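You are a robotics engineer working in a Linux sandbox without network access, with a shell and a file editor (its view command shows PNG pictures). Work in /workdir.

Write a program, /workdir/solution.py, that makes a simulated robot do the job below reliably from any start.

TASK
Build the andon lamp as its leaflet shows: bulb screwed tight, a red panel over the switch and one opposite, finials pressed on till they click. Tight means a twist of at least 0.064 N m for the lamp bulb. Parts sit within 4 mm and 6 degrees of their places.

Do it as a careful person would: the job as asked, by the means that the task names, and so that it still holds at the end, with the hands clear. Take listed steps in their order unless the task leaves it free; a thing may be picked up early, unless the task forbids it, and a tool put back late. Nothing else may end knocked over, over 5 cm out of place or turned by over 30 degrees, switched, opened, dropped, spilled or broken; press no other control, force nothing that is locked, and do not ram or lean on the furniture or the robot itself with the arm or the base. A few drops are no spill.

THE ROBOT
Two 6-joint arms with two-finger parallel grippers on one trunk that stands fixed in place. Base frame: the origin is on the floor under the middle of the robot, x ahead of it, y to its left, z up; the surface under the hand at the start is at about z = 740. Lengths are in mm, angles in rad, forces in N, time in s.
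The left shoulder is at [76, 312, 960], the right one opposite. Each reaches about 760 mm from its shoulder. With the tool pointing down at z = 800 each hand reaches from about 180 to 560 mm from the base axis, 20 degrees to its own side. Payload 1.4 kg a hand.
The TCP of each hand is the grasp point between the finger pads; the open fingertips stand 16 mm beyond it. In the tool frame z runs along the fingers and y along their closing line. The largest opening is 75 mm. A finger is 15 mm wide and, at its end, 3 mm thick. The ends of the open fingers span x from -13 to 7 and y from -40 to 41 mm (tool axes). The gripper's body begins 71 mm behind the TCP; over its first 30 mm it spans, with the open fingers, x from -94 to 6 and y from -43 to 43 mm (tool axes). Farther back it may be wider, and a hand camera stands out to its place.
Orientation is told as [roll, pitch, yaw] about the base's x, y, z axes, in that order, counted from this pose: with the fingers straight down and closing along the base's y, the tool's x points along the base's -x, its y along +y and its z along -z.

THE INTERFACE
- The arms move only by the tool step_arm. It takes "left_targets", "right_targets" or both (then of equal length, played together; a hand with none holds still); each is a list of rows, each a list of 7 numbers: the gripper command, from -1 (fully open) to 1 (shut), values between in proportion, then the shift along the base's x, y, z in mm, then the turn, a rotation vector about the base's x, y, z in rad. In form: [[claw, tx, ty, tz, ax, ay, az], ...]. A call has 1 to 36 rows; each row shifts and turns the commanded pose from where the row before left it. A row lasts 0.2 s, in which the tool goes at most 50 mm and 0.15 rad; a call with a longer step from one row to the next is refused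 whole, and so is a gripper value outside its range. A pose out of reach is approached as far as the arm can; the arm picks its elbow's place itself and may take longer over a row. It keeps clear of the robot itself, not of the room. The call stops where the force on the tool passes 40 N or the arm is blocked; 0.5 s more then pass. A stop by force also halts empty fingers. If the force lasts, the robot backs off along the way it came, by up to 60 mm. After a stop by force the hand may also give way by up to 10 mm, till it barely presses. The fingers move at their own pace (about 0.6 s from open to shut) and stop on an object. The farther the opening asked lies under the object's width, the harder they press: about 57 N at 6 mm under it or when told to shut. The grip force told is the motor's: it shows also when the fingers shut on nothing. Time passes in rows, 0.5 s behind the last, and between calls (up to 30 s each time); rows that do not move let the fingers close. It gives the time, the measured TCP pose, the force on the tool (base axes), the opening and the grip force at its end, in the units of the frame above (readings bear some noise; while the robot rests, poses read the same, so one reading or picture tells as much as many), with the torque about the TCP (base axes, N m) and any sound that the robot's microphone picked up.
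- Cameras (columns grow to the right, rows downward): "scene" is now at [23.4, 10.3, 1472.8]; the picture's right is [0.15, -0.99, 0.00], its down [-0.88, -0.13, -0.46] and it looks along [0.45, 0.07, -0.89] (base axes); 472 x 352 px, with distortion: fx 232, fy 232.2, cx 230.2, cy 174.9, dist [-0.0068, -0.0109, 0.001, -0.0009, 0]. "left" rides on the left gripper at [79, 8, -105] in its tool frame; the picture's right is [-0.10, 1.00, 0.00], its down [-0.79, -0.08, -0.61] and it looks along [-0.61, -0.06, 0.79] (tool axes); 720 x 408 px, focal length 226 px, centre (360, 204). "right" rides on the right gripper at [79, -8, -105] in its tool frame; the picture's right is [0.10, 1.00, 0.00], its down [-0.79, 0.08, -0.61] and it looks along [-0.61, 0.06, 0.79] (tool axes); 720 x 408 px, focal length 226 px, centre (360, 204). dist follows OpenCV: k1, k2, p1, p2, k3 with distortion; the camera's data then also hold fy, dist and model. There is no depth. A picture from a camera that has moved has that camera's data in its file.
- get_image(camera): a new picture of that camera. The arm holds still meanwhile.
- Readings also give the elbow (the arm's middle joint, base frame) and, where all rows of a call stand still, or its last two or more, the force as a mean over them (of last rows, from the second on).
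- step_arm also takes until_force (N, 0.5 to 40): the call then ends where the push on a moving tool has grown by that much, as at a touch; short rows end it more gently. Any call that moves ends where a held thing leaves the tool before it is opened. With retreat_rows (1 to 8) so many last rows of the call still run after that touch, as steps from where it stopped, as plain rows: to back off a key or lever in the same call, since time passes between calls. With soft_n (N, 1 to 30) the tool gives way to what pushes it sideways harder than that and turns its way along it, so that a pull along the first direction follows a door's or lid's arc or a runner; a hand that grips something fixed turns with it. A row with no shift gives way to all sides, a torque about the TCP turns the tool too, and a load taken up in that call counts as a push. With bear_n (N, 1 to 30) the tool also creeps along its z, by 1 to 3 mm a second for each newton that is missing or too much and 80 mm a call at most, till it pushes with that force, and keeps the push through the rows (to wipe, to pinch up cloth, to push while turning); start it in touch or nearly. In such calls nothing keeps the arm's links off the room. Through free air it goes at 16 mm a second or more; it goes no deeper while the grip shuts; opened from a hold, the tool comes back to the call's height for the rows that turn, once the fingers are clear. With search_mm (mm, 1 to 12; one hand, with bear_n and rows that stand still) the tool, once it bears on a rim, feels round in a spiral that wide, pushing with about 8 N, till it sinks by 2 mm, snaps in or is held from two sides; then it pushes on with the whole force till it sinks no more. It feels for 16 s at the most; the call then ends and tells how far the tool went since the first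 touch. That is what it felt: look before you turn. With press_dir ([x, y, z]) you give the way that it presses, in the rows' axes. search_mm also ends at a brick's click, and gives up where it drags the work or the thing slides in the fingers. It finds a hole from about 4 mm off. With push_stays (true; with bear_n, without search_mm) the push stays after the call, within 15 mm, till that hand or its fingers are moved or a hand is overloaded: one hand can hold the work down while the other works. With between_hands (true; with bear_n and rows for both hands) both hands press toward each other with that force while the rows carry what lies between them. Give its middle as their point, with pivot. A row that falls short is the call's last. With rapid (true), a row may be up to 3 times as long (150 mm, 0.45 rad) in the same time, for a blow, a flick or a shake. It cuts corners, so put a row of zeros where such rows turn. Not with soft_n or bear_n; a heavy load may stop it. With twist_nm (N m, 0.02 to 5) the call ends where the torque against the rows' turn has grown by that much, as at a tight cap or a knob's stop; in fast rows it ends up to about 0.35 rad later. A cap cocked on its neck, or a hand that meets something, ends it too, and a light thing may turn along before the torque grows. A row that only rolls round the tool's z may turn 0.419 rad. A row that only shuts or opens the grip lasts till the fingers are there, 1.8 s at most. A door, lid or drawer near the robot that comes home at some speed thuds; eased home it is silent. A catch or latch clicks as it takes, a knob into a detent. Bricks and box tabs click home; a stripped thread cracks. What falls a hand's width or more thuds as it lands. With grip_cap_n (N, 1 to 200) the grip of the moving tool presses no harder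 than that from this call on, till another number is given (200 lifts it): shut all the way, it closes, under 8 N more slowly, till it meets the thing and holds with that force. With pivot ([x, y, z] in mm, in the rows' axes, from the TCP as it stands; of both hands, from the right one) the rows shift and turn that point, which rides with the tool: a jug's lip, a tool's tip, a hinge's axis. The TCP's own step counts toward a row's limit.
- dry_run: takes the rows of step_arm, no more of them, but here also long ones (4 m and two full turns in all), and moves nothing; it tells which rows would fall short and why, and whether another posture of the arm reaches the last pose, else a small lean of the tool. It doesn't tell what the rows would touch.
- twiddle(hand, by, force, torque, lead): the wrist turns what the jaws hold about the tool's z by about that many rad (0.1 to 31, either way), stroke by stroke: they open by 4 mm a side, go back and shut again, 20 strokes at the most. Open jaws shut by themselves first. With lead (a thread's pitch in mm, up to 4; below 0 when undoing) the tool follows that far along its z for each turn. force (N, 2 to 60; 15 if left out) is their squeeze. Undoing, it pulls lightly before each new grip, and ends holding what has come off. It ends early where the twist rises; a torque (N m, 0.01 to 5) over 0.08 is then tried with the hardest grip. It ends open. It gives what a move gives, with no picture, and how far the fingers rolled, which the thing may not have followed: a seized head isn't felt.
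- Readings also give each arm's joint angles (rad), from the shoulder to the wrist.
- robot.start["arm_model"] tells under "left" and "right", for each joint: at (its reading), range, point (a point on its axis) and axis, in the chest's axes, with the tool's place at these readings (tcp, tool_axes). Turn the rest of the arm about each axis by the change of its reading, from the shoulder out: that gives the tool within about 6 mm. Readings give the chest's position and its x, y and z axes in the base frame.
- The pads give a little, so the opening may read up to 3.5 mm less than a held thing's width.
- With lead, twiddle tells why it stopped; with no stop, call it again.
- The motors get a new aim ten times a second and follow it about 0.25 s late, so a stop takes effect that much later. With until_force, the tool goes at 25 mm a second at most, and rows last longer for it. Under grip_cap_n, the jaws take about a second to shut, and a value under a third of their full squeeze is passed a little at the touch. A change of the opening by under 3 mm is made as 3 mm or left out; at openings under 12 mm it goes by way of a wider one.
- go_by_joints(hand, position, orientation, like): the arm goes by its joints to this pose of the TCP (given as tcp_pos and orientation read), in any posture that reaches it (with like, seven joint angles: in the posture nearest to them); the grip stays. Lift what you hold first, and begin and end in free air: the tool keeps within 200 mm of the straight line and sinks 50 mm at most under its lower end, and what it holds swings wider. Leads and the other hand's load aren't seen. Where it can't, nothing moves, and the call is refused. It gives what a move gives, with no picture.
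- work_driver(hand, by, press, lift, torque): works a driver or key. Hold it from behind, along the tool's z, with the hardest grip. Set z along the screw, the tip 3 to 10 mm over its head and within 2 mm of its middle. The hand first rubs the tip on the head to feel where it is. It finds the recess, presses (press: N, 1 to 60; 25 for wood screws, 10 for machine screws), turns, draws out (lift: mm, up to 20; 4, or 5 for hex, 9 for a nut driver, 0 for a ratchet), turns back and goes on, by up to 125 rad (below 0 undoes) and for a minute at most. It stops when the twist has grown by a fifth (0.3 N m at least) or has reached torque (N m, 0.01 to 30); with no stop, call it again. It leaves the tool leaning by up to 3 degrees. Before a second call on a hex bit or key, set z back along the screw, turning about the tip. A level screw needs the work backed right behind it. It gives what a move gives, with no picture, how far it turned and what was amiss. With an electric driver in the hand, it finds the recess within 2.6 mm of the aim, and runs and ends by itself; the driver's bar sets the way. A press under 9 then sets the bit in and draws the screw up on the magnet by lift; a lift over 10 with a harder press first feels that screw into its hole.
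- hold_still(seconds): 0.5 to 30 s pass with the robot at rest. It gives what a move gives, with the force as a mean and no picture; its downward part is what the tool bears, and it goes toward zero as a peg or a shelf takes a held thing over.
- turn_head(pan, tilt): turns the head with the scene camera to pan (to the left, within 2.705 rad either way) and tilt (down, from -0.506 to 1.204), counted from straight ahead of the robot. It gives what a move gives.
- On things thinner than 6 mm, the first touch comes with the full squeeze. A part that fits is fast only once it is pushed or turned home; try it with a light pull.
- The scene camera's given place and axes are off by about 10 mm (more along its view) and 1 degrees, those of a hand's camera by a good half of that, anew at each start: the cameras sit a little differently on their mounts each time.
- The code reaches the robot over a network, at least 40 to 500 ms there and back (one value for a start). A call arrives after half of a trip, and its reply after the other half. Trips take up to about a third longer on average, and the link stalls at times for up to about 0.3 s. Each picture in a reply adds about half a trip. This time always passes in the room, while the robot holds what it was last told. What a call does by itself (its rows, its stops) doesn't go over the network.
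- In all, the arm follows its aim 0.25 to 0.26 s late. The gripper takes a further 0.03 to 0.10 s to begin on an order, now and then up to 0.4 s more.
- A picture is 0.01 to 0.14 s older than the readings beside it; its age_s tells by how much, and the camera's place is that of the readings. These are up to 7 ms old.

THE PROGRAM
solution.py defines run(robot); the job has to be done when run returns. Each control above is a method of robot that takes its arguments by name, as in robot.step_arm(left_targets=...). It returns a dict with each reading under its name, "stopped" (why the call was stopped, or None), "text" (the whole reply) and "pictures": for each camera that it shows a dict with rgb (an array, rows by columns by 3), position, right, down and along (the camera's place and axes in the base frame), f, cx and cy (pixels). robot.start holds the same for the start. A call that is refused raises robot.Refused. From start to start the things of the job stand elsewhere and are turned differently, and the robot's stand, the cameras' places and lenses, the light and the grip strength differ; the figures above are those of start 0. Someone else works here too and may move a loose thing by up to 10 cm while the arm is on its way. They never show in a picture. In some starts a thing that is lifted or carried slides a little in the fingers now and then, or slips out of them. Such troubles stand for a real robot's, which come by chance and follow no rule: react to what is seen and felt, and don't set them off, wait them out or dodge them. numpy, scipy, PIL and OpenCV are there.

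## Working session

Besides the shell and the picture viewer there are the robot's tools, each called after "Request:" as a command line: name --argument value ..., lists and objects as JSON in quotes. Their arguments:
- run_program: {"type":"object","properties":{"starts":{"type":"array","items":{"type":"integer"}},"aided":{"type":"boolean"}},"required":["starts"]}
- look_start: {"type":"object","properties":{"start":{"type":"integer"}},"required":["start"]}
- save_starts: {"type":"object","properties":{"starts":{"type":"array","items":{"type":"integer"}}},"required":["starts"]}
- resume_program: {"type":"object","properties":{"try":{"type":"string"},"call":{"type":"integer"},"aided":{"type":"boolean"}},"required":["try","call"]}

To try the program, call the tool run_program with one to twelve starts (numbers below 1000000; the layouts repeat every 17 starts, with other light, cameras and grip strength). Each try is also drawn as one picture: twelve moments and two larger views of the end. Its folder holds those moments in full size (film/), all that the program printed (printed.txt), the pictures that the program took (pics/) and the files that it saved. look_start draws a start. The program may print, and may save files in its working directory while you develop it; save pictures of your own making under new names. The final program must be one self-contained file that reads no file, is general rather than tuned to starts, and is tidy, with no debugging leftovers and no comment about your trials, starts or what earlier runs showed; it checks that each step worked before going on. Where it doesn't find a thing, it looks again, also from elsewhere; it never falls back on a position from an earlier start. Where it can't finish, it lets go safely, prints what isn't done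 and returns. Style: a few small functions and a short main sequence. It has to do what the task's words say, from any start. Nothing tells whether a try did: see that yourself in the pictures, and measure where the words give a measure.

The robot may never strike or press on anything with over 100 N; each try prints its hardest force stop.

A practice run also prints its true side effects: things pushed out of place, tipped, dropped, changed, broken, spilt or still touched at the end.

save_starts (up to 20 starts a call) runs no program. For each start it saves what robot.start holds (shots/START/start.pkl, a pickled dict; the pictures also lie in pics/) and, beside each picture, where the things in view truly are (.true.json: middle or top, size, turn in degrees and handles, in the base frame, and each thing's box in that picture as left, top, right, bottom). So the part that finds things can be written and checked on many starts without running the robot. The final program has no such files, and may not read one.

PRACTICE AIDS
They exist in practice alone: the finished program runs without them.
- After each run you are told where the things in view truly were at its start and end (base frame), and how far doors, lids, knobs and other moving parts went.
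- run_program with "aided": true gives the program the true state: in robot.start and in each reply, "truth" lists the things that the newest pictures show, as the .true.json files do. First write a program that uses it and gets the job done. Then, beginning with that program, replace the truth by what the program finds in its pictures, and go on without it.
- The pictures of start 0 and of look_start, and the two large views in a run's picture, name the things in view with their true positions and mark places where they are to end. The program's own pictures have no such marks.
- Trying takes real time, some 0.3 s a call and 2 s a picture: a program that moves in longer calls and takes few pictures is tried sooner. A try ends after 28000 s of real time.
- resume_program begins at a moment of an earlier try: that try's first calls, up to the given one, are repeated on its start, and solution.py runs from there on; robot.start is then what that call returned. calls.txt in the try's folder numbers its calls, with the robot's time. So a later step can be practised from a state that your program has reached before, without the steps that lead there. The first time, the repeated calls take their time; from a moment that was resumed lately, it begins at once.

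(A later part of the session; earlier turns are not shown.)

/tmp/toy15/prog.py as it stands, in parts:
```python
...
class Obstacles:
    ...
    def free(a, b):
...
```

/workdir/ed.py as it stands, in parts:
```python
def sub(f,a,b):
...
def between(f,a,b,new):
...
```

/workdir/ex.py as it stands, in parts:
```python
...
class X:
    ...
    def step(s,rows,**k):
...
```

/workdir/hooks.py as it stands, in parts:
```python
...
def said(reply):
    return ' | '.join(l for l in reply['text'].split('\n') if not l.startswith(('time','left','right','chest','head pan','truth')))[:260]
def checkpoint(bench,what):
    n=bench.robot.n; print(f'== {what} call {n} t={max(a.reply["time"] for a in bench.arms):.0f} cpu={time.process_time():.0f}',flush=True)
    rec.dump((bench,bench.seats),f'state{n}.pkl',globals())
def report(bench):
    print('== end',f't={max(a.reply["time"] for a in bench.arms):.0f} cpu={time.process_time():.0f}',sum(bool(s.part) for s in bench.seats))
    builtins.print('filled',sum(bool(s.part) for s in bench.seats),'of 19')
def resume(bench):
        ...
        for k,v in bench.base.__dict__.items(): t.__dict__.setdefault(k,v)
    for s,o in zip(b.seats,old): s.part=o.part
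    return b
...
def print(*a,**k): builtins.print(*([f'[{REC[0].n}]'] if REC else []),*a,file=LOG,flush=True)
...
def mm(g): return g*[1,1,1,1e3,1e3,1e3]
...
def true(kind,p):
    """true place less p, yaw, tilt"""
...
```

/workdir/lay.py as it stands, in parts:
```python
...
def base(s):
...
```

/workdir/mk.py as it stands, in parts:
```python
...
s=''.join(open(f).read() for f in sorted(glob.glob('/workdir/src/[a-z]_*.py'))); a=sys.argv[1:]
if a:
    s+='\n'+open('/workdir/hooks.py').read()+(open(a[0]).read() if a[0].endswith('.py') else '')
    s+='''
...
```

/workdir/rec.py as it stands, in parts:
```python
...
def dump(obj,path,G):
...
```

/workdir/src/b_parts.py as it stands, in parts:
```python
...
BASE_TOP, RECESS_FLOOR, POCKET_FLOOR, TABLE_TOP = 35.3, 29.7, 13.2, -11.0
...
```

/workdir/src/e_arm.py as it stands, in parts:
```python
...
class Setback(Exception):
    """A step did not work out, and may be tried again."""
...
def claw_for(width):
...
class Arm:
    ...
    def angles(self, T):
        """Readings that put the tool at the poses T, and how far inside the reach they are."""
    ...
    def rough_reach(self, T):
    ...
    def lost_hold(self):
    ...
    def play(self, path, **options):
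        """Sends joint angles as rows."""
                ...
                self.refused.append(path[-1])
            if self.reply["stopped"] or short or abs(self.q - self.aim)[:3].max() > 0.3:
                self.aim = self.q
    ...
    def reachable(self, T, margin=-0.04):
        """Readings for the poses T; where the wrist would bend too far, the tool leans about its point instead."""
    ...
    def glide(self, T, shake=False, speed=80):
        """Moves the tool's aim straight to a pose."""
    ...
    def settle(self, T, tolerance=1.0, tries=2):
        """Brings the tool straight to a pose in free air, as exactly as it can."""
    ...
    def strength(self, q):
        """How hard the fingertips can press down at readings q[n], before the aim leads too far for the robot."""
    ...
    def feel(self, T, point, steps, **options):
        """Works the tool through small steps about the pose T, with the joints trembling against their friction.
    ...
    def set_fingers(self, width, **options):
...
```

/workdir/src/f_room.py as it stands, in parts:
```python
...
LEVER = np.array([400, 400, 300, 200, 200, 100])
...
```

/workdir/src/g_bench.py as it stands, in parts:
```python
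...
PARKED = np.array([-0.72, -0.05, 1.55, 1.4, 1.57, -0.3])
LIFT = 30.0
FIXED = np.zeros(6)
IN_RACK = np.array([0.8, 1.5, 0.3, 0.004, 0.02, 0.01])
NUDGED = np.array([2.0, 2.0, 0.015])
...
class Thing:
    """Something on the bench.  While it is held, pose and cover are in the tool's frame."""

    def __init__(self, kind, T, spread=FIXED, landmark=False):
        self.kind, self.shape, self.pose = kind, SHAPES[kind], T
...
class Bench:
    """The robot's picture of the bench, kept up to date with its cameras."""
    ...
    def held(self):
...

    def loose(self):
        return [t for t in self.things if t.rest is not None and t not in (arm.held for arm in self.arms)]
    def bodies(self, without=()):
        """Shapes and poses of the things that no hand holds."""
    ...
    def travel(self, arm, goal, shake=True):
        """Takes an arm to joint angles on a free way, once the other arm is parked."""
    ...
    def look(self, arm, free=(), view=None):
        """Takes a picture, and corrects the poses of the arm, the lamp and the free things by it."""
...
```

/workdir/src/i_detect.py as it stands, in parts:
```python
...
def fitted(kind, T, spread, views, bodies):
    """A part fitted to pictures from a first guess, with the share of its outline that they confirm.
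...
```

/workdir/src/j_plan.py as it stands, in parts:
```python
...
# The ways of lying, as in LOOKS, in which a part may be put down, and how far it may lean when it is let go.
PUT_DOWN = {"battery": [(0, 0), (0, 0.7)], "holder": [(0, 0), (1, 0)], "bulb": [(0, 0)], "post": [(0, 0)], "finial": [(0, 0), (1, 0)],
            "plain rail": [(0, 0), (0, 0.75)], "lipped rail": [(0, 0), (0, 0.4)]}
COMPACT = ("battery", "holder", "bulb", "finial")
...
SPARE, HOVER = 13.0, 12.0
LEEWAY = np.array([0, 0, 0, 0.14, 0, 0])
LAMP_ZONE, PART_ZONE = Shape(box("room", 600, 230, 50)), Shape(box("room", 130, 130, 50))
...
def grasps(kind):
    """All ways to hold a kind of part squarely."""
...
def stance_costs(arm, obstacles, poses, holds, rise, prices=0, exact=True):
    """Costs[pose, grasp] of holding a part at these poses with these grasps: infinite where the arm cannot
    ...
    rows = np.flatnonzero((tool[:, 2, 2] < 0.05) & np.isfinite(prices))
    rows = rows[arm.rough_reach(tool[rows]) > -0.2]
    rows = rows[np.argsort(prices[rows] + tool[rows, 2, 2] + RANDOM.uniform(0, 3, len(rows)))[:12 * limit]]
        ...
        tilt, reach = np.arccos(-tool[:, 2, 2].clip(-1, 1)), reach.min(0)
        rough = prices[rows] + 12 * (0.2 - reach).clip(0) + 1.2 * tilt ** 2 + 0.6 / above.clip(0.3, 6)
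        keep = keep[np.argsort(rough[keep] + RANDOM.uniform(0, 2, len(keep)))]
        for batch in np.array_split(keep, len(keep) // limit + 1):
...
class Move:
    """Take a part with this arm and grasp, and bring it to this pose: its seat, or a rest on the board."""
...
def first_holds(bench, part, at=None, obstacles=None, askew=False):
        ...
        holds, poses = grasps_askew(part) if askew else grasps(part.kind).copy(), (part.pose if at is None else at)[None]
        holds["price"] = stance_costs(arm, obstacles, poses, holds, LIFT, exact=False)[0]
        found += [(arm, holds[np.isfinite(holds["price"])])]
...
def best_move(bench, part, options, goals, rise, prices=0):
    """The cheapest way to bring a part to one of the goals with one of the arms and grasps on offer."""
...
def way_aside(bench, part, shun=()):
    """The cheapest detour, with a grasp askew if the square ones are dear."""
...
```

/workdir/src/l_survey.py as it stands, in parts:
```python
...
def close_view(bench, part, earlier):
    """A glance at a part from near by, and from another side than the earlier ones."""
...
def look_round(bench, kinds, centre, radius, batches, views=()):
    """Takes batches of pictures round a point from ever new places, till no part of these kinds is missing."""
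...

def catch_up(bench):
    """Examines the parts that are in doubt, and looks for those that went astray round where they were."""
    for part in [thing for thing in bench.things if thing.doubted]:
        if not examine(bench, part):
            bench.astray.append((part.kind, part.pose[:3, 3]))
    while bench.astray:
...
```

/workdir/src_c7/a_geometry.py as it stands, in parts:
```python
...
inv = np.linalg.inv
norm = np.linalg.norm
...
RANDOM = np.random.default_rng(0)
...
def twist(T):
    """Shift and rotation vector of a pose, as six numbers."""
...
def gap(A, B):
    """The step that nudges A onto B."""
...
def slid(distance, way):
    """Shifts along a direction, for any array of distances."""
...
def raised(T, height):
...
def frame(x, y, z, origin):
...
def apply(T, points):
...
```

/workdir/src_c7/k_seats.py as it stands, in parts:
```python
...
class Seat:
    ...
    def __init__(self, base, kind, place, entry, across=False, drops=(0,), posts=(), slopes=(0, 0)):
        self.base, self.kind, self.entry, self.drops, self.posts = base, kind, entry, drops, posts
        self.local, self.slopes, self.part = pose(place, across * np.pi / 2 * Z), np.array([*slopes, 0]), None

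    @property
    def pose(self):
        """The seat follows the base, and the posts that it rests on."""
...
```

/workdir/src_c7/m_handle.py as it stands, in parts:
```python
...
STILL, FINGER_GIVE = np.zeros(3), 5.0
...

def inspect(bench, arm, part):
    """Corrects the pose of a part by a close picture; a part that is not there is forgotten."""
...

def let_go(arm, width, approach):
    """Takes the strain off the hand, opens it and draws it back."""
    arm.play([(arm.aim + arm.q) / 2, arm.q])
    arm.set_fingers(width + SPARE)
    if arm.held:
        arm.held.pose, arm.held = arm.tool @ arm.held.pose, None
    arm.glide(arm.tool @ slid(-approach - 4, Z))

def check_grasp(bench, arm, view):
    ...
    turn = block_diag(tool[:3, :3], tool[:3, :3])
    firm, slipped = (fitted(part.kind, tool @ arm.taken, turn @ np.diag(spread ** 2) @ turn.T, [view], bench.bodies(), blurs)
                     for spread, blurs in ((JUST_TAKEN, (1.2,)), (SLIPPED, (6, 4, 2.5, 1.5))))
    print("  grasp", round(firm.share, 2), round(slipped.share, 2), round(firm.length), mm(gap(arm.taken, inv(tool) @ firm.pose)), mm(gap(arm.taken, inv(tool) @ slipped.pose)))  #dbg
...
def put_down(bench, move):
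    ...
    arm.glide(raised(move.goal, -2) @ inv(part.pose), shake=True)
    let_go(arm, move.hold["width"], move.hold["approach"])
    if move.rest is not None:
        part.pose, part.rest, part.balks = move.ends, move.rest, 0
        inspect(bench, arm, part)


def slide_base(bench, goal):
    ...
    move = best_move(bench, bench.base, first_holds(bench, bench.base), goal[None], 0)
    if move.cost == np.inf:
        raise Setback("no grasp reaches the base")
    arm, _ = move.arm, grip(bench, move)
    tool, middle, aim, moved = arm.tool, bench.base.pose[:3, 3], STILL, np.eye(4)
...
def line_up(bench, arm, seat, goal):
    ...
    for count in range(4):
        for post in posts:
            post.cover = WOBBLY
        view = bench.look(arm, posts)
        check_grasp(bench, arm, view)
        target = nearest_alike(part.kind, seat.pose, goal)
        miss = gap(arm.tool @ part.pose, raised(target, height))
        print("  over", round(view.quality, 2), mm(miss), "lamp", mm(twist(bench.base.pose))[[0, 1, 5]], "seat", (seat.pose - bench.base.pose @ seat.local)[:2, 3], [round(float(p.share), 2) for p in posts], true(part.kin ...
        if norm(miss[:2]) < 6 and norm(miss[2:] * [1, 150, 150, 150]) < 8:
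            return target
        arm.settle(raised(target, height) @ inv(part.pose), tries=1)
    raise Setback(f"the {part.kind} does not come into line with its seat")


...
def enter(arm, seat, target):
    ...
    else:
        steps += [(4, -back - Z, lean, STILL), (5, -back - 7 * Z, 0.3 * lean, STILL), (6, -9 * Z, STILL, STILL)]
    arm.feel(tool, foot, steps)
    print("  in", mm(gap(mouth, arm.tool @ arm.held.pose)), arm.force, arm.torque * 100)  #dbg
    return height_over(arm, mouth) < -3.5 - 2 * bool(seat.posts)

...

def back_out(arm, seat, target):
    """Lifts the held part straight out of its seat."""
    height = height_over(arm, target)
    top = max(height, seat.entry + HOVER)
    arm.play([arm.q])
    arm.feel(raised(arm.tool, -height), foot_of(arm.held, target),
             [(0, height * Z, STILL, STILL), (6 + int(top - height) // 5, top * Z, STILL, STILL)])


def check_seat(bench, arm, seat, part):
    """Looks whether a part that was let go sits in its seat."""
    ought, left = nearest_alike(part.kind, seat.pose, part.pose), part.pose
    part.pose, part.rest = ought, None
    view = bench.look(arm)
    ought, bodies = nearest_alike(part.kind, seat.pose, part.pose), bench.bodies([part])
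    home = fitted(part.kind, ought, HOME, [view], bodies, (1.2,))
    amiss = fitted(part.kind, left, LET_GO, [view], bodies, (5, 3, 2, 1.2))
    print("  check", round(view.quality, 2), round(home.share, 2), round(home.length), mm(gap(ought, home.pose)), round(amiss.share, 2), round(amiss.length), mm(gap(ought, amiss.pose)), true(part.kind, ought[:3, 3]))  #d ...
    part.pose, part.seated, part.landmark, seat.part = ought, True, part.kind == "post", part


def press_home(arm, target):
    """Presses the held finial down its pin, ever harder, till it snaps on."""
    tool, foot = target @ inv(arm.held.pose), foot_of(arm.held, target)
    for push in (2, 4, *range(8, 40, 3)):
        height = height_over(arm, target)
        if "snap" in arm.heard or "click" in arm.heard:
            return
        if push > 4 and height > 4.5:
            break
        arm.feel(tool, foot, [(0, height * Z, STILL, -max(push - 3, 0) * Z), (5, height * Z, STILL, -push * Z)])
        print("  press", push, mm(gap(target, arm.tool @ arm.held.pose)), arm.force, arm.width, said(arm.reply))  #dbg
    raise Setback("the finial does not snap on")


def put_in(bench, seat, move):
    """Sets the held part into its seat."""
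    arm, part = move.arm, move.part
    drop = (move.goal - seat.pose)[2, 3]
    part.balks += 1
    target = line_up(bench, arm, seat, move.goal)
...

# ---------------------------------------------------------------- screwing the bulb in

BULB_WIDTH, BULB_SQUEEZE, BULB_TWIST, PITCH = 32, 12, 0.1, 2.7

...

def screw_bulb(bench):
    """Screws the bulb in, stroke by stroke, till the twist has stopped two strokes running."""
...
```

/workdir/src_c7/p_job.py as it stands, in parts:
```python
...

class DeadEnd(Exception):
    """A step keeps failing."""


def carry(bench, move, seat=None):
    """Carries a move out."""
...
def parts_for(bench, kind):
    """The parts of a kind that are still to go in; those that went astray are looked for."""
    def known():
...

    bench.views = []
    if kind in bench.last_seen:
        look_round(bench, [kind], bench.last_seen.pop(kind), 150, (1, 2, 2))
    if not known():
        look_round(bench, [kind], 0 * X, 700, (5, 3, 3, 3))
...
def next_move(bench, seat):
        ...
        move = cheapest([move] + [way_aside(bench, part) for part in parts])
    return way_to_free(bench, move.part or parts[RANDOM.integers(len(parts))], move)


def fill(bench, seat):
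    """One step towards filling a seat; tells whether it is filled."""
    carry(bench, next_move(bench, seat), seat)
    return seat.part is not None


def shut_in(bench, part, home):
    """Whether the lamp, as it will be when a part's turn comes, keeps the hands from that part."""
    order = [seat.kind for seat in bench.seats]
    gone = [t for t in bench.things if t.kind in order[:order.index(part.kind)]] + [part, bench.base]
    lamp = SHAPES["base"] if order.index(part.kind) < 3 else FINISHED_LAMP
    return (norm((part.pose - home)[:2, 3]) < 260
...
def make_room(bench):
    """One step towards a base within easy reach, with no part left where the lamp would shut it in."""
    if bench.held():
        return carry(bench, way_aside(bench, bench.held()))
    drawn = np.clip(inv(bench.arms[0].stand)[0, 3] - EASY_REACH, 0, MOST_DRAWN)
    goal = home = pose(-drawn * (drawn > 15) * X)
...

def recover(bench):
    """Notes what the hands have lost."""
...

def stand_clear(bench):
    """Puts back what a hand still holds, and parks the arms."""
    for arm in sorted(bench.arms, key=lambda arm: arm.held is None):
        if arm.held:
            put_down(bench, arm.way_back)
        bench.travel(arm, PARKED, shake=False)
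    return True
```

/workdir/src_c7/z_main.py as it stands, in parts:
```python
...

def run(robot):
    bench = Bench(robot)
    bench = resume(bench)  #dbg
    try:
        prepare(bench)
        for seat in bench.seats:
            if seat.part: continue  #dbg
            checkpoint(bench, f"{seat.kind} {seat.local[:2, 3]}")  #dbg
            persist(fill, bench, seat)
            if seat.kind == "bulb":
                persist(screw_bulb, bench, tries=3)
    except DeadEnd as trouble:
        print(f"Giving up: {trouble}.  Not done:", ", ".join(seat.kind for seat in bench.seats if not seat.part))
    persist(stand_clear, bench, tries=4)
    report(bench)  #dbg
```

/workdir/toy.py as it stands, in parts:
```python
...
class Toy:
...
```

```bash
cd /workdir && export OMP_NUM_THREADS=1 && python - <<'E'
from ed import *
sub('src/g_bench.py','FIXED = np.zeros(6)\n','SEEN_TWICE = np.array([1.0, 1.0, 0.8, 0.02, 0.02, 0.02])\n')
sub('src/g_bench.py','spread=FIXED','spread=SEEN_TWICE')
sub('src/g_bench.py','''    """Something on the bench.  While it is held, pose and cover are in the tool's frame."""''','''    """Something on the bench, with the covariance of its pose.  While it is held, its pose is in the tool's frame.

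    A part that lies loose has a rest, which is its way of lying; lift is the height at which it comes free.
    """''')
sub('src/g_bench.py','''    def loose(self):''','''    def lose(self, part, place):
        """Forgets a part that is not where it was, and notes where to look for it."""
        self.things = [thing for thing in self.things if thing is not part]
        self.astray.append((part.kind, place))
        for seat in self.seats:
            seat.part = None if seat.part is part else seat.part

    def loose(self):''')
sub('src/l_survey.py','''            bench.astray.append((part.kind, part.pose[:3, 3]))''','''            bench.lose(part, part.pose[:3, 3])''')
sub('src/l_survey.py','''    for part in [thing for thing in bench.things if thing.doubted]:''','''    if bench.held():
        return
    for part in [thing for thing in bench.things if thing.doubted]:''')
sub('src/e_arm.py','''            if self.reply["stopped"] or short or abs(self.q - self.aim)[:3].max() > 0.3:''','''            if self.reply["stopped"] or short or self.lost_hold() or abs(self.q - self.aim)[:3].max() > 0.3:''')

# ---- planner
sub('src/j_plan.py','LEEWAY = np.array([0, 0, 0, 0.14, 0, 0])','LEEWAY = np.array([0, 0, 0, 0.25, 0, 0])')
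sub('src/j_plan.py','arm.rough_reach(tool[rows]) > -0.2]','arm.rough_reach(tool[rows]) > -0.3]')
sub('src/j_plan.py','''        rough = prices[rows] + 12 * (0.2 - reach).clip(0) + 1.2 * tilt ** 2 + 0.6 / above.clip(0.3, 6)
''','''        rough = prices[rows] + 12 * (0.2 - reach).clip(0) + 80 * (-0.1 - reach).clip(0) + 1.2 * tilt ** 2
        rough += 0.6 / above.clip(0.3, 6) + sum(3 * (norm((q[0] - bad) * LEVER, axis=1) < 50) for bad in arm.balked)
''')
sub('src/j_plan.py','stance_costs(arm, obstacles, poses, holds, LIFT, exact=False)','stance_costs(arm, obstacles, poses, holds, part.lift, exact=False)')
sub('src/j_plan.py','''PUT_DOWN = {"battery": [(0, 0), (0, 0.7)], "holder": [(0, 0), (1, 0)], "bulb": [(0, 0)], "post": [(0, 0)], "finial": [(0, 0), (1, 0)],
            "plain rail": [(0, 0), (0, 0.75)], "lipped rail": [(0, 0), (0, 0.4)]}''','''PUT_DOWN = {"battery": [(0, 0), (0, 0.7)], "holder": [(0, 0), (1, 0)], "bulb": [(0, 0)], "post": [(0, 0)],
            "finial": [(0, 0), (1, 0)], "plain rail": [(0, 0), (0, 0.75)], "lipped rail": [(0, 0), (0, 0.4)]}''')
sub('src/k_seats.py','''        self.local, self.slopes, self.part = pose(place, across * np.pi / 2 * Z), np.array([*slopes, 0]), None
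''','''        self.local, self.slopes = pose(place, across * np.pi / 2 * Z), np.array([*slopes, 0])
        self.part, self.fast = None, kind not in ("bulb", "finial")
''')

# ---- handling
between('src/m_handle.py','def inspect(','def let_go(','''def confirm(bench, arm, part):
    """Corrects the pose of a thing by a picture from where the hand begins its approach."""
    if part is bench.base:
        if bench.look(arm).lamp_amiss:
            raise Setback("the base is not where it was")
        return
    before = part.pose  #dbg
    view = bench.look(arm, [part])
    print("  seen", round(view.quality, 2), round(part.share, 2), round(part.length), mm(gap(before, part.pose)))  #dbg
    if part.share < 0.42 and part.length > 40 and part.unseen < 2:
        part.doubted, part.unseen = True, part.unseen + 1
        raise Setback(f"the {part.kind} is not where it was")


def grip(bench, move):
    """Comes to a thing along the fingers, and shuts them on it; gives the pose that the tool was to have."""
    arm, hold, part = move.arm, move.hold, move.part
    if move.cost == np.inf:
        raise Setback("no grasp reaches the part")
    arm.claw = claw_for(hold["width"] + SPARE)
    back = slid(-hold["approach"], Z)
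    bench.travel(arm, arm.reachable(part.pose @ hold["tool"] @ back))
    confirm(bench, arm, part)
    tool = part.pose @ hold["tool"]
    shift = norm(gap(arm.tool, tool @ back)[:3])
    if shift > 30:
        raise Setback(f"the {part.kind} has moved")
    if shift > 2:
        arm.settle(tool @ back, tries=1)
    try:
        arm.settle(tool, tries=1)
        print("  at grasp", mm(gap(tool, arm.tool)), arm.force, true(part.kind, part.pose[:3, 3]))  #dbg
        if 1.5 < norm(gap(tool, arm.tool)[:3]) < 6:
            arm.settle(tool, tries=1)
        if norm(gap(tool, arm.tool)[:3]) > 6:
            raise Setback(f"the fingers do not get round the {part.kind}")
        arm.set_fingers(0, grip_cap_n=15 if part.kind == "bulb" else 200)
        print("  shut", arm.width, hold["width"], arm.reply[arm.name + "_gripper_force"], mm(gap(tool, arm.tool)), arm.force)  #dbg
        if not max(hold["narrow"] - 3.8, 1.2) < arm.width < hold["width"] + 2.5:
            raise Setback(f"the fingers missed the {part.kind}")
    except Setback:
        part.doubted = part is not bench.base
        arm.balked.append(arm.angles(tool)[0])
        let_go(arm, hold)
        raise
    return tool


def take(bench, move):
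    """Picks a part up with the grasp of a move."""
    arm, part, tool = move.arm, move.part, grip(bench, move)
    offset, lift = (inv(arm.tool) @ tool)[:3, 3] * [1, 0, 1], part.lift
    arm.way_back = Move(0, part, arm, move.hold, part.pose)
    part.pose, part.cover = pose(offset) @ inv(move.hold["tool"]), np.diag(SEEN_TWICE ** 2)
    part.landmark, part.lift, part.unseen, part.balks = False, LIFT, 0, 9 * (move.hold["width"] > move.hold["narrow"])
    arm.held, arm.taken, arm.approach, arm.grip = part, part.pose, move.hold["approach"], arm.width
    arm.glide(raised(arm.tool, lift + 8))


''')
sub('src/m_handle.py','def let_go(arm, width, approach):','def let_go(arm, hold):')
sub('src/m_handle.py','arm.set_fingers(width + SPARE)\n','arm.set_fingers(hold["width"] + SPARE)\n')
sub('src/m_handle.py','slid(-approach - 4, Z)','slid(-hold["approach"] - 4, Z)')
sub('src/m_handle.py','let_go(arm, move.hold["width"], move.hold["approach"])','let_go(arm, move.hold)')
sub('src/m_handle.py','''[view], bench.bodies(), blurs)
                     for spread, blurs in ((JUST_TAKEN, (1.2,)), (SLIPPED, (6, 4, 2.5, 1.5))))''','''[view], bench.bodies())
                     for spread in (JUST_TAKEN, SLIPPED))''')
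sub('src/m_handle.py','''    if move.rest is not None:
        part.pose, part.rest, part.balks = move.ends, move.rest, 0
        inspect(bench, arm, part)
''','''    if move.rest is not None:
        part.pose, part.rest, part.doubted = move.ends, move.rest, True
''')
sub('src/m_handle.py','''    if move.cost == np.inf:
        raise Setback("no grasp reaches the base")
''','')
sub('src/m_handle.py','''        for post in posts:
            post.cover = WOBBLY
        view = bench.look(arm, posts)
''','''        view = bench.look(arm, posts)
        if view.lamp_amiss:
            raise Setback("the lamp is not where it was")
''')
sub('src/m_handle.py','''print("  over", round(view.quality, 2),''','''print("  over", round(view.quality, 2), view.lamp,''')
sub('src/m_handle.py','''        if norm(miss[:2]) < 6 and norm(miss[2:] * [1, 150, 150, 150]) < 8:
            return target
''','''        if norm(miss[:2]) < 6 and norm(miss[2:] * [1, 150, 150, 150]) < 8:
            return target
        if norm(miss[:2]) > 30:
            break
''')
sub('src/m_handle.py','''        steps += [(4, -back - Z, lean, STILL), (5, -back - 7 * Z, 0.3 * lean, STILL), (6, -9 * Z, STILL, STILL)]
''','''        steps += [(5, 4 * lead - Z, lean, STILL), (5, 4 * lead - 7 * Z, 0.3 * lean, STILL),
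                  (4, 2 * lead - 11 * Z, STILL, -Z), (6, -min(15, seat.entry + 3) * Z, STILL, -Z)]
''')
sub('src/m_handle.py','''    return height_over(arm, mouth) < -3.5 - 2 * bool(seat.posts)''','''    return height_over(arm, mouth) < -(min(7.5, seat.entry - 3) if seat.posts else 3.5)''')
between('src/m_handle.py','def back_out(','# ---------------------------------------------------------------- screwing','''def back_out(arm, seat, target):
    """Lifts the held part straight out of its seat; tells whether it came free."""
    arm.play([arm.q])
    for pull in (0, 2, 4):
        height = height_over(arm, target)
        top = max(height, seat.entry + HOVER)
        arm.feel(raised(arm.tool, -height), foot_of(arm.held, target),
                 [(0, height * Z, STILL, STILL), (6 + int(top - height) // 5, top * Z, STILL, pull * Z)])
        if height_over(arm, target) > seat.entry + 3:
            return True
    return False


def check_seat(bench, arm, seat, part):
    """Looks whether a part that was let go sits in its seat, from more sides as long as that isn't plain."""
    left, part.pose = part.pose, nearest_alike(part.kind, seat.pose, part.pose)
    part.rest, part.seated = None, True
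    views = [bench.look(arm)]
    for last in (False, False, True):
        home, amiss = (fitted(part.kind, T, spread, views[-2:], bench.bodies([part]))
                       for T, spread in ((part.pose, HOME), (left, LET_GO)))
        off = gap(nearest_alike(part.kind, part.pose, amiss.pose), amiss.pose)
        astray = amiss.share > max(home.share + 0.15, 0.55) and (norm(off[:3]) > 3.5 or norm(off[3:]) > 0.1)
        print("  check", round(views[-1].quality, 2), round(home.share, 2), round(home.length), mm(gap(part.pose, home.pose)), round(amiss.share, 2), round(amiss.length), mm(off), true(part.kind, part.pose[:3, 3]))  #dbg
        if not astray and (max(home.share, amiss.share) > 0.3 if last else home.share > 0.5 and home.length > 50):
            seat.part, part.landmark = part, part.kind == "post"
            part.cover = WOBBLY if part.landmark else part.cover
            return
        views += [] if last else close_view(bench, part, views)
    part.pose, part.seated, part.doubted, part.lift = amiss.pose, False, True, max(LIFT, seat.entry + HOVER)
    raise Setback(f"the {part.kind} does not sit in its seat")


def put_in(bench, seat, move):
    """Sets the held part into its seat."""
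    arm, part = move.arm, move.part
    drop = (move.goal - seat.pose)[2, 3]
    part.balks += 1
    target = line_up(bench, arm, seat, move.goal)
    bench.lamp_cover, arm.heard = bench.lamp_cover + np.diag(NUDGED ** 2), ""
    try:
        if enter(arm, seat, target):
            slide_down(arm, target, drop)
    except Setback:
        if arm.lost_hold():
            raise
    seat.fast |= seat.kind == "finial" and snapped(arm)
    highest = min(drop + 8 * (drop > 0 or seat.kind == "bulb") + 2.5, seat.entry - 3)
    if height_over(arm, target) > highest and not snapped(arm) and back_out(arm, seat, target):
        raise Setback(f"the {part.kind} does not go in")
    let_go(arm, move.hold)
    check_seat(bench, arm, seat, part)


# ---------------------------------------------------------------- pressing a finial on

def snapped(arm):
    return "snap" in arm.heard or "click" in arm.heard


def pressing_move(bench, finial):
    """A way to hold a finial on its pin with which the arm can press hard."""
    options = []
    for arm in bench.arms:
        holds = grasps("finial")[grasps("finial")["width"] < 17]
        q, reach = arm.angles(finial.pose @ holds["tool"])
        holds = holds[reach > 0]
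        holds["price"] += (40 - arm.strength(q[reach > 0])).clip(0) / 2
        options += [(arm, holds)] * bool(len(holds))
    return best_move(bench, finial, options, finial.pose[None], 0)


def press_finial(bench, seat):
    """Takes hold of a finial that sits on its pin, and presses ever harder till it snaps on."""
    move = pressing_move(bench, seat.part)
    arm, _ = move.arm, grip(bench, move)
    tool, foot, arm.heard = arm.tool, foot_of(seat.part, seat.part.pose), ""
    bench.lamp_cover = bench.lamp_cover + np.diag(NUDGED ** 2)
    print("  pressing", arm.name, round(move.cost, 1), np.degrees(np.arccos(-tool[2, 2])).round(), arm.strength(arm.q[None]))  #dbg
    try:
        for push in np.linspace(4, np.clip(arm.strength(arm.q[None])[0], 10, 37), 12):
            sunk = (arm.tool - tool)[2, 3] * Z
            arm.feel(tool, foot, [(0, sunk, STILL, (3 - push) * Z), (5, sunk, STILL, -push * Z)])
            print("  press", round(push), mm(gap(tool, arm.tool)), arm.force, arm.width, said(arm.reply))  #dbg
            if snapped(arm) or norm(gap(tool, arm.tool)[:3]) > 20:
                break
        arm.feel(tool, foot, [(0, sunk, STILL, -push * Z), (7, -Z, STILL, STILL)])
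    finally:
        seat.fast = snapped(arm)
        let_go(arm, move.hold)
    if not seat.fast:
        arm.balked.append(arm.angles(tool)[0])
        raise Setback("the finial does not snap on")


''')
between('src/m_handle.py','def screw_bulb(',None,'''def screw_bulb(bench, seat):
    """Screws the bulb in, stroke by stroke, till it is down its thread and the twist has stopped two strokes running."""
    bulb = seat.part
    arm, tool, angle = longest_stroke(bench, apply(bulb.pose, 7 * Z))
    print("  strokes", arm.name, angle, tool[2, 2])  #dbg
    tool, stops = pose(-bulb.pose[:3, 3]) @ tool, 0
    arm.claw = claw_for(BULB_WIDTH + SPARE)
    bench.travel(arm, arm.reachable(pose(bulb.pose[:3, 3]) @ tool @ slid(-45, Z)))
    if bench.look(arm).lamp_amiss:
        raise Setback("the lamp is not where it was")
    arm.glide(pose(bulb.pose[:3, 3]) @ tool, shake=True)
    try:
        for _ in range(int(30 / angle) + 3):
            turned, tight = turn_stroke(arm, pose(bulb.pose[:3, 3]) @ tool, apply(bulb.pose, 7 * Z), angle)
            sunk = min(turned * PITCH / (2 * np.pi), bulb.pose[2, 3] - BULB_DOWN)
            bulb.pose, stops = raised(bulb.pose, -sunk), (stops + 1) * tight
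            bench.lamp_cover = bench.lamp_cover + np.diag(NUDGED ** 2)
            bench.look(arm)
            print("  bulb", round(turned, 2), bulb.pose[2, 3].round(1), mm(twist(bench.base.pose))[[0, 1, 5]], true("bulb", 0 * Z), true("holder", 0 * Z))  #dbg
            seat.fast = stops > 1 and turned < 0.5 and bulb.pose[2, 3] < BULB_DOWN + PITCH
            if seat.fast:
                return
    finally:
        bulb.doubted = not seat.fast
        arm.glide(pose(bulb.pose[:3, 3]) @ tool @ slid(-45, Z))
    raise Setback("the bulb does not get tight")
''')
sub('src/m_handle.py','BULB_WIDTH, BULB_SQUEEZE, BULB_TWIST, PITCH = 32, 12, 0.1, 2.7','BULB_WIDTH, BULB_SQUEEZE, BULB_TWIST, PITCH, BULB_DOWN = 32, 12, 0.1, 2.7, RECESS_FLOOR + 41')

# ---- job
sub('src/p_job.py','''class DeadEnd(Exception):
    """A step keeps failing."""


''','')
sub('src/p_job.py','''    if move.cost == np.inf:
        raise Setback("no grasp reaches the part")
    print("  move",''','''    if move.cost == np.inf:
        raise Setback("no hand finds a way to do it")
    print("  move",''')
sub('src/p_job.py','''    bench.views = []
    if kind in bench.last_seen:
        look_round(bench, [kind], bench.last_seen.pop(kind), 150, (1, 2, 2))
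''','')
sub('src/p_job.py','those that went astray are looked for.','if none is known, the whole bench is searched.')
sub('src/p_job.py','''    return way_to_free(bench, move.part or parts[RANDOM.integers(len(parts))], move)
''','''    part = move.part or parts[RANDOM.integers(len(parts))]
    move = way_to_free(bench, part, move)
    part.doubted = move.cost == np.inf and not held
    return move
''')
between('src/p_job.py','def fill(','def shut_in','''def fill(bench, seat):
    """One step towards a seat with its part in it and made fast; tells whether it is so."""
    catch_up(bench)
    if not seat.part:
        carry(bench, next_move(bench, seat), seat)
    elif not seat.fast:
        (screw_bulb if seat.kind == "bulb" else press_finial)(bench, seat)
    return seat.part and seat.fast


''')
sub('src/p_job.py','''    if bench.held():
        return carry(bench, way_aside(bench, bench.held()))
''','''    catch_up(bench)
    if bench.held():
        return carry(bench, way_aside(bench, bench.held()))
''')
between('src/p_job.py','def recover(',None,'''def stand_clear(bench):
    """Puts back what a hand still holds, and parks the arms."""
    for arm in sorted(bench.arms, key=lambda arm: arm.held is None):
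        if arm.held:
            put_down(bench, arm.way_back)
        bench.travel(arm, PARKED, shake=False)
    return True


def persist(bench, name, tries, step, *details):
    """Repeats a step, through all setbacks, till it tells that it is done; tells whether it came to that."""
    trouble = "it takes too many moves"
    for _ in range(tries):
        try:
            if step(bench, *details):
                return True
        except (Setback, bench.robot.Refused) as setback:
            print("  setback:", setback)  #dbg
            trouble = setback
        for arm in (arm for arm in bench.arms if arm.lost_hold()):
            bench.lose(arm.held, (arm.tool @ arm.held.pose)[:3, 3])
            arm.held = None
    print(f"Could not {name}: {trouble}.")
    return False
''')
open('src/z_main.py','w').write('''

def run(robot):
    bench = Bench(robot)
    bench = resume(bench)  #dbg
    verbs = {"bulb": "screw in", "finial": "press on"}
    job = [(f"{verbs.get(seat.kind, 'put in')} a {seat.kind}", 20, fill, seat) for seat in bench.seats]
    steps = [("calibrate the cameras", 2, calibrate), ("find the board", 2, find_board)]
    steps += [("get a hand's bearings", 6, get_bearings, arm) for arm in bench.arms]
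    steps += [("find the parts", 4, survey), ("make room", 20, make_room), *job]
    steps = steps[len(steps) - getattr(bench, "left", len(steps)):]  #dbg
    while steps and persist(bench, *steps[0]):
        steps.pop(0)
        checkpoint(bench, steps)  #dbg
    if steps:
        print("Not done:", ", ".join(name for name, *_ in steps[-len(job):]))
    persist(bench, "draw the hands clear", 6, stand_clear)
    report(bench)  #dbg
''')
between('hooks.py','def checkpoint(','def report','''def checkpoint(bench,steps):
    bench.left=len(steps)
    if not steps or len(steps)>21: return
    what=f"{steps[0][3].kind} {steps[0][3].local[:2, 3]}" if len(steps)<20 else steps[0][0]
    n=bench.robot.n; print(f'== {what} call {n} t={max(a.reply["time"] for a in bench.arms):.0f} cpu={time.process_time():.0f}',flush=True)
    for v in [a.lens for a in bench.arms]+[bench.overview]: v.blurred={}
    rec.dump((bench,bench.seats),f'state{n}.pkl',globals())
    if len(steps)<=STOP: raise SystemExit
STOP=-1
def keep(bench,part,views,found):
    import copy
    b=copy.copy(bench); b.overview=None; b.arms=[]; b.seats=[]; V=[copy.copy(v) for v in views]
    for v in V: v.blurred={}; v.tint=None; v.rgb=cv2.imencode('.png',v.rgb)[1]
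    rec.dump((b,part,V,found,found and true(part.kind,found.pose[:3,3])),f'exam{bench.robot.n}.pkl',globals())
''')
sub('hooks.py','''sum(bool(s.part) for s in bench.seats),'of 19')''','''sum(bool(s.part and s.fast) for s in bench.seats),'of 19')''')
sub('hooks.py','for s,o in zip(b.seats,old): s.part=o.part','for s,o in zip(b.seats,old): s.part,s.fast=o.part,getattr(o,"fast",s.fast)')
E
cat toy.py | head -70; python mk.py -
```

```text
"""offline kinematic stand-in: python toy.py START [drop=N] [move=N]"""
import runpy,os,sys,types,pickle,json,time
os.chdir('/workdir'); import t16,lay; from dev import *
def render(cam,f,c,size,bodies):
    W,H=size; Zb=np.full((H,W),1e4,np.float32); im=np.zeros((H,W,3),np.float32)+COLOURS['room']; cols=np.array(list(COLOURS.values()),np.float32); up=inv(cam)[:3,2]
    light=unit(up+.35*inv(cam)[:3,0]+.2*inv(cam)[:3,1])
    for sh,T in bodies:
        T=inv(cam)@T
        for pl,co,m in zip(sh.planes_at(T).astype(np.float32),apply(T,sh.corners),sh.material):
            if (co[:,2]<1).all(): continue
            uv=c+f*co[:,:2]/np.maximum(co[:,2:],1); lo,hi=(uv.min(0),uv.max(0)+2) if (co[:,2]>1).all() else (np.zeros(2),np.array(size))
            x0,y0=np.clip(lo,0,size).astype(int); x1,y1=np.clip(hi,0,size).astype(int)
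            if x1<=x0 or y1<=y0: continue
            pl=np.unique(pl,axis=0); u=((np.arange(x0,x1)-c[0])/f).astype(np.float32)[None,None]; v=((np.arange(y0,y1)-c[1])/f).astype(np.float32)[None,:,None]
            sl=pl[:,0,None,None]*u+pl[:,1,None,None]*v+pl[:,2,None,None]+np.float32(1e-9); r=-pl[:,3,None,None]/sl; e=np.where(sl<0,r,-1e9); near=e.max(0)
            hit=(near<np.where(sl>0,r,1e9).min(0))&(near>1)&(near<Zb[y0:y1,x0:x1])
            if hit.any(): Zb[y0:y1,x0:x1][hit]=near[hit]; im[y0:y1,x0:x1][hit]=cols[m]*np.exp(.35*(pl[e[:,hit].argmax(0),:3]@light-1))[:,None]
    return (cv2.GaussianBlur(im,(0,0),.7)+np.random.normal(0,1.5,im.shape)).clip(0,255).astype(np.uint8)
class Toy:
    class Refused(Exception): pass
    def __init__(s,n,opt):
        s.b=t16.fake(n); s.st=pickle.load(open(f'shots/{n}/start.pkl','rb')); s.t=0; s.opt=opt; s.rng=np.random.default_rng(n); s.picks=0; s.turned=0
        while sum(t.kind=='finial' for t in s.b.things)<4:
            p=np.r_[s.rng.uniform(-190,60),s.rng.uniform(-200,90),9.1]
            if s.b.obstacles().gaps(p[None])[0]>40: s.b.things.append(Thing('finial',pose(p)))
        for a in s.b.arms: a.read(s.st); a.errors[ZERO][3:]=s.rng.normal(0,.03,3); a.cmd=links(a.side,a.q)[2]
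        s.seats=lamp_seats(s.b.base); s.start={**s.reply(),'pictures':{c:s.pic(c) for c in('left','right','scene')}}
    def reply(s,stopped=None,text=''):
        r=dict(stopped=stopped,text=text,time=s.t)
        for a in s.b.arms:
            T=links(a.side,a.q)[2]; r.update({a.name+'_tcp_pos':T[:3,3],a.name+'_orientation':Rotation.from_matrix((T@TOOL_DOWN)[:3,:3]).as_euler('xyz'),a.name+'_grip_width':a.width,a.name+'_ft_force':[0,0,0],a.name+'_torque':[0,0,0],a.name+'_gripper_force':0})
        return r
    def pic(s,c):
        bodies=s.b.bodies()+[x for a in s.b.arms for x in s.b.arm_bodies(a) if x[0] is not BRACKET or a.name!=c]+[(a.held.shape,a.tool@a.held.pose) for a in s.b.arms if a.held]; p=dict(s.st['pictures'][c]); p.pop('dist',0); a=s.b.arms[c=='right']
        if c=='scene': told=View(p).told; cam=a.stand@told
        else: cam=a.tool@a.mount; told=links(a.side,a.q)[2]@a.mount; p.update(right=told[:3,0],down=told[:3,1],along=told[:3,2],position=told[:3,3])
        p['rgb']=render(cam,p['f'],np.array([p['cx'],p['cy']])-.5,p['rgb'].shape[1::-1],bodies); return p
    def get_image(s,camera): return {**s.reply(),'pictures':{camera:s.pic(camera)}}
    def turn_head(s,**k): return s.reply()
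    def twiddle(s,**k): return s.reply(text='the twist rose')
    def rest(s,t):
        for seat in s.seats:
            for G in alike(t.kind,seat.local) if seat.kind==t.kind else []:
                g=gap(G,t.pose)
                if norm(g[:2])<3 and norm(g[3:])<.15 and g[2]<seat.entry: t.pose=G; print('   TOY seated',t.kind,g[:3]); return
        R=max(LOOKS[t.kind][1],key=lambda R:abs(R[2,:3]@t.pose[2,:3])) if t.kind not in('bulb','post') else None
        if t.kind in('bulb','post') or t.kind=='finial' and t.pose[2,2]<.8: T=pose(turn=np.arctan2(t.pose[1,2],t.pose[0,2])*Z)@ON_END
        else:
            k=abs(t.pose[2,:3]).argmax(); d=t.pose[:3,k]*np.sign(t.pose[2,k]); T=pose(turn=unit(np.cross(d,Z))*np.arccos(d[2].clip(-1,1)))@t.pose
        h=t.pose[2,3]; T[:3,3]=t.pose[:3,3]; t.pose=raised(T,ground(T[:3,3])-apply(T,t.shape.points)[:,2].min()); print('   TOY put down',t.kind,t.pose[:3,3],'fell %.0f'%(h-t.pose[2,3]))
    def step_arm(s,**k):
        a=s.b.arms['right_targets' in k]; rows=k[a.name+'_targets']; s.t+=.2*len(rows)+.9; assert 0<len(rows)<=36; worst=9
        for r in rows:
            assert norm(r[1:4])<=50 and norm(r[4:])<=.15,r
            a.cmd=nudged(a.cmd,np.array(r[1:])); a.q=joint_angles(a.side,a.cmd); w=OPEN*(1-r[0])/2
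            if reach_left(a.q)<-.07: print('   TOY out of reach',a.q)
            if a.held and w>a.width+1: t=a.held; t.pose=a.tool@t.pose; a.held=None; s.rest(t)
            if not a.held:
                if w<1<a.width:
                    for t in s.b.things:
                        if t.kind in HOLDS and norm((t.pose-a.tool)[:3,3])<120:
                            x,y,z=apply(inv(a.tool)@t.pose,skin(t.shape,3)).T; m=(abs(x)<7)&(z<16)&(z>-5)&(abs(y)<a.width/2)
                            if m.sum()>3: a.held=t; t.pose=pose(-Y*(y[m].max()+y[m].min())/2)@inv(a.tool)@t.pose; w=np.ptp(y[m])-1; s.picks+=1; s.since=0; break
                a.width=w
            if not a.held: worst=min(worst,arm_clearance(a,a.q[None],s.b.obstacles(),a.width+2)[0]) if len(rows)<8 or r is rows[-1] else worst
        if worst<-2.5: print('   TOY hand overlaps by %.1f'%worst)
        if a.held:
            s.since+=1
            if s.picks==s.opt.get('drop') and s.since==3: t=a.held; t.pose=pose([-120,-60*a.side,50])@pose(turn=[0,0,1]); a.held=None; a.width=0; s.rest(t); return s.reply('the thing left the tool')
            if a.held.kind=='finial' and abs((a.tool@a.held.pose)[2,3]-s.seats[-1].local[2,3])<2: return s.reply(text='click')
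2395 lines
```

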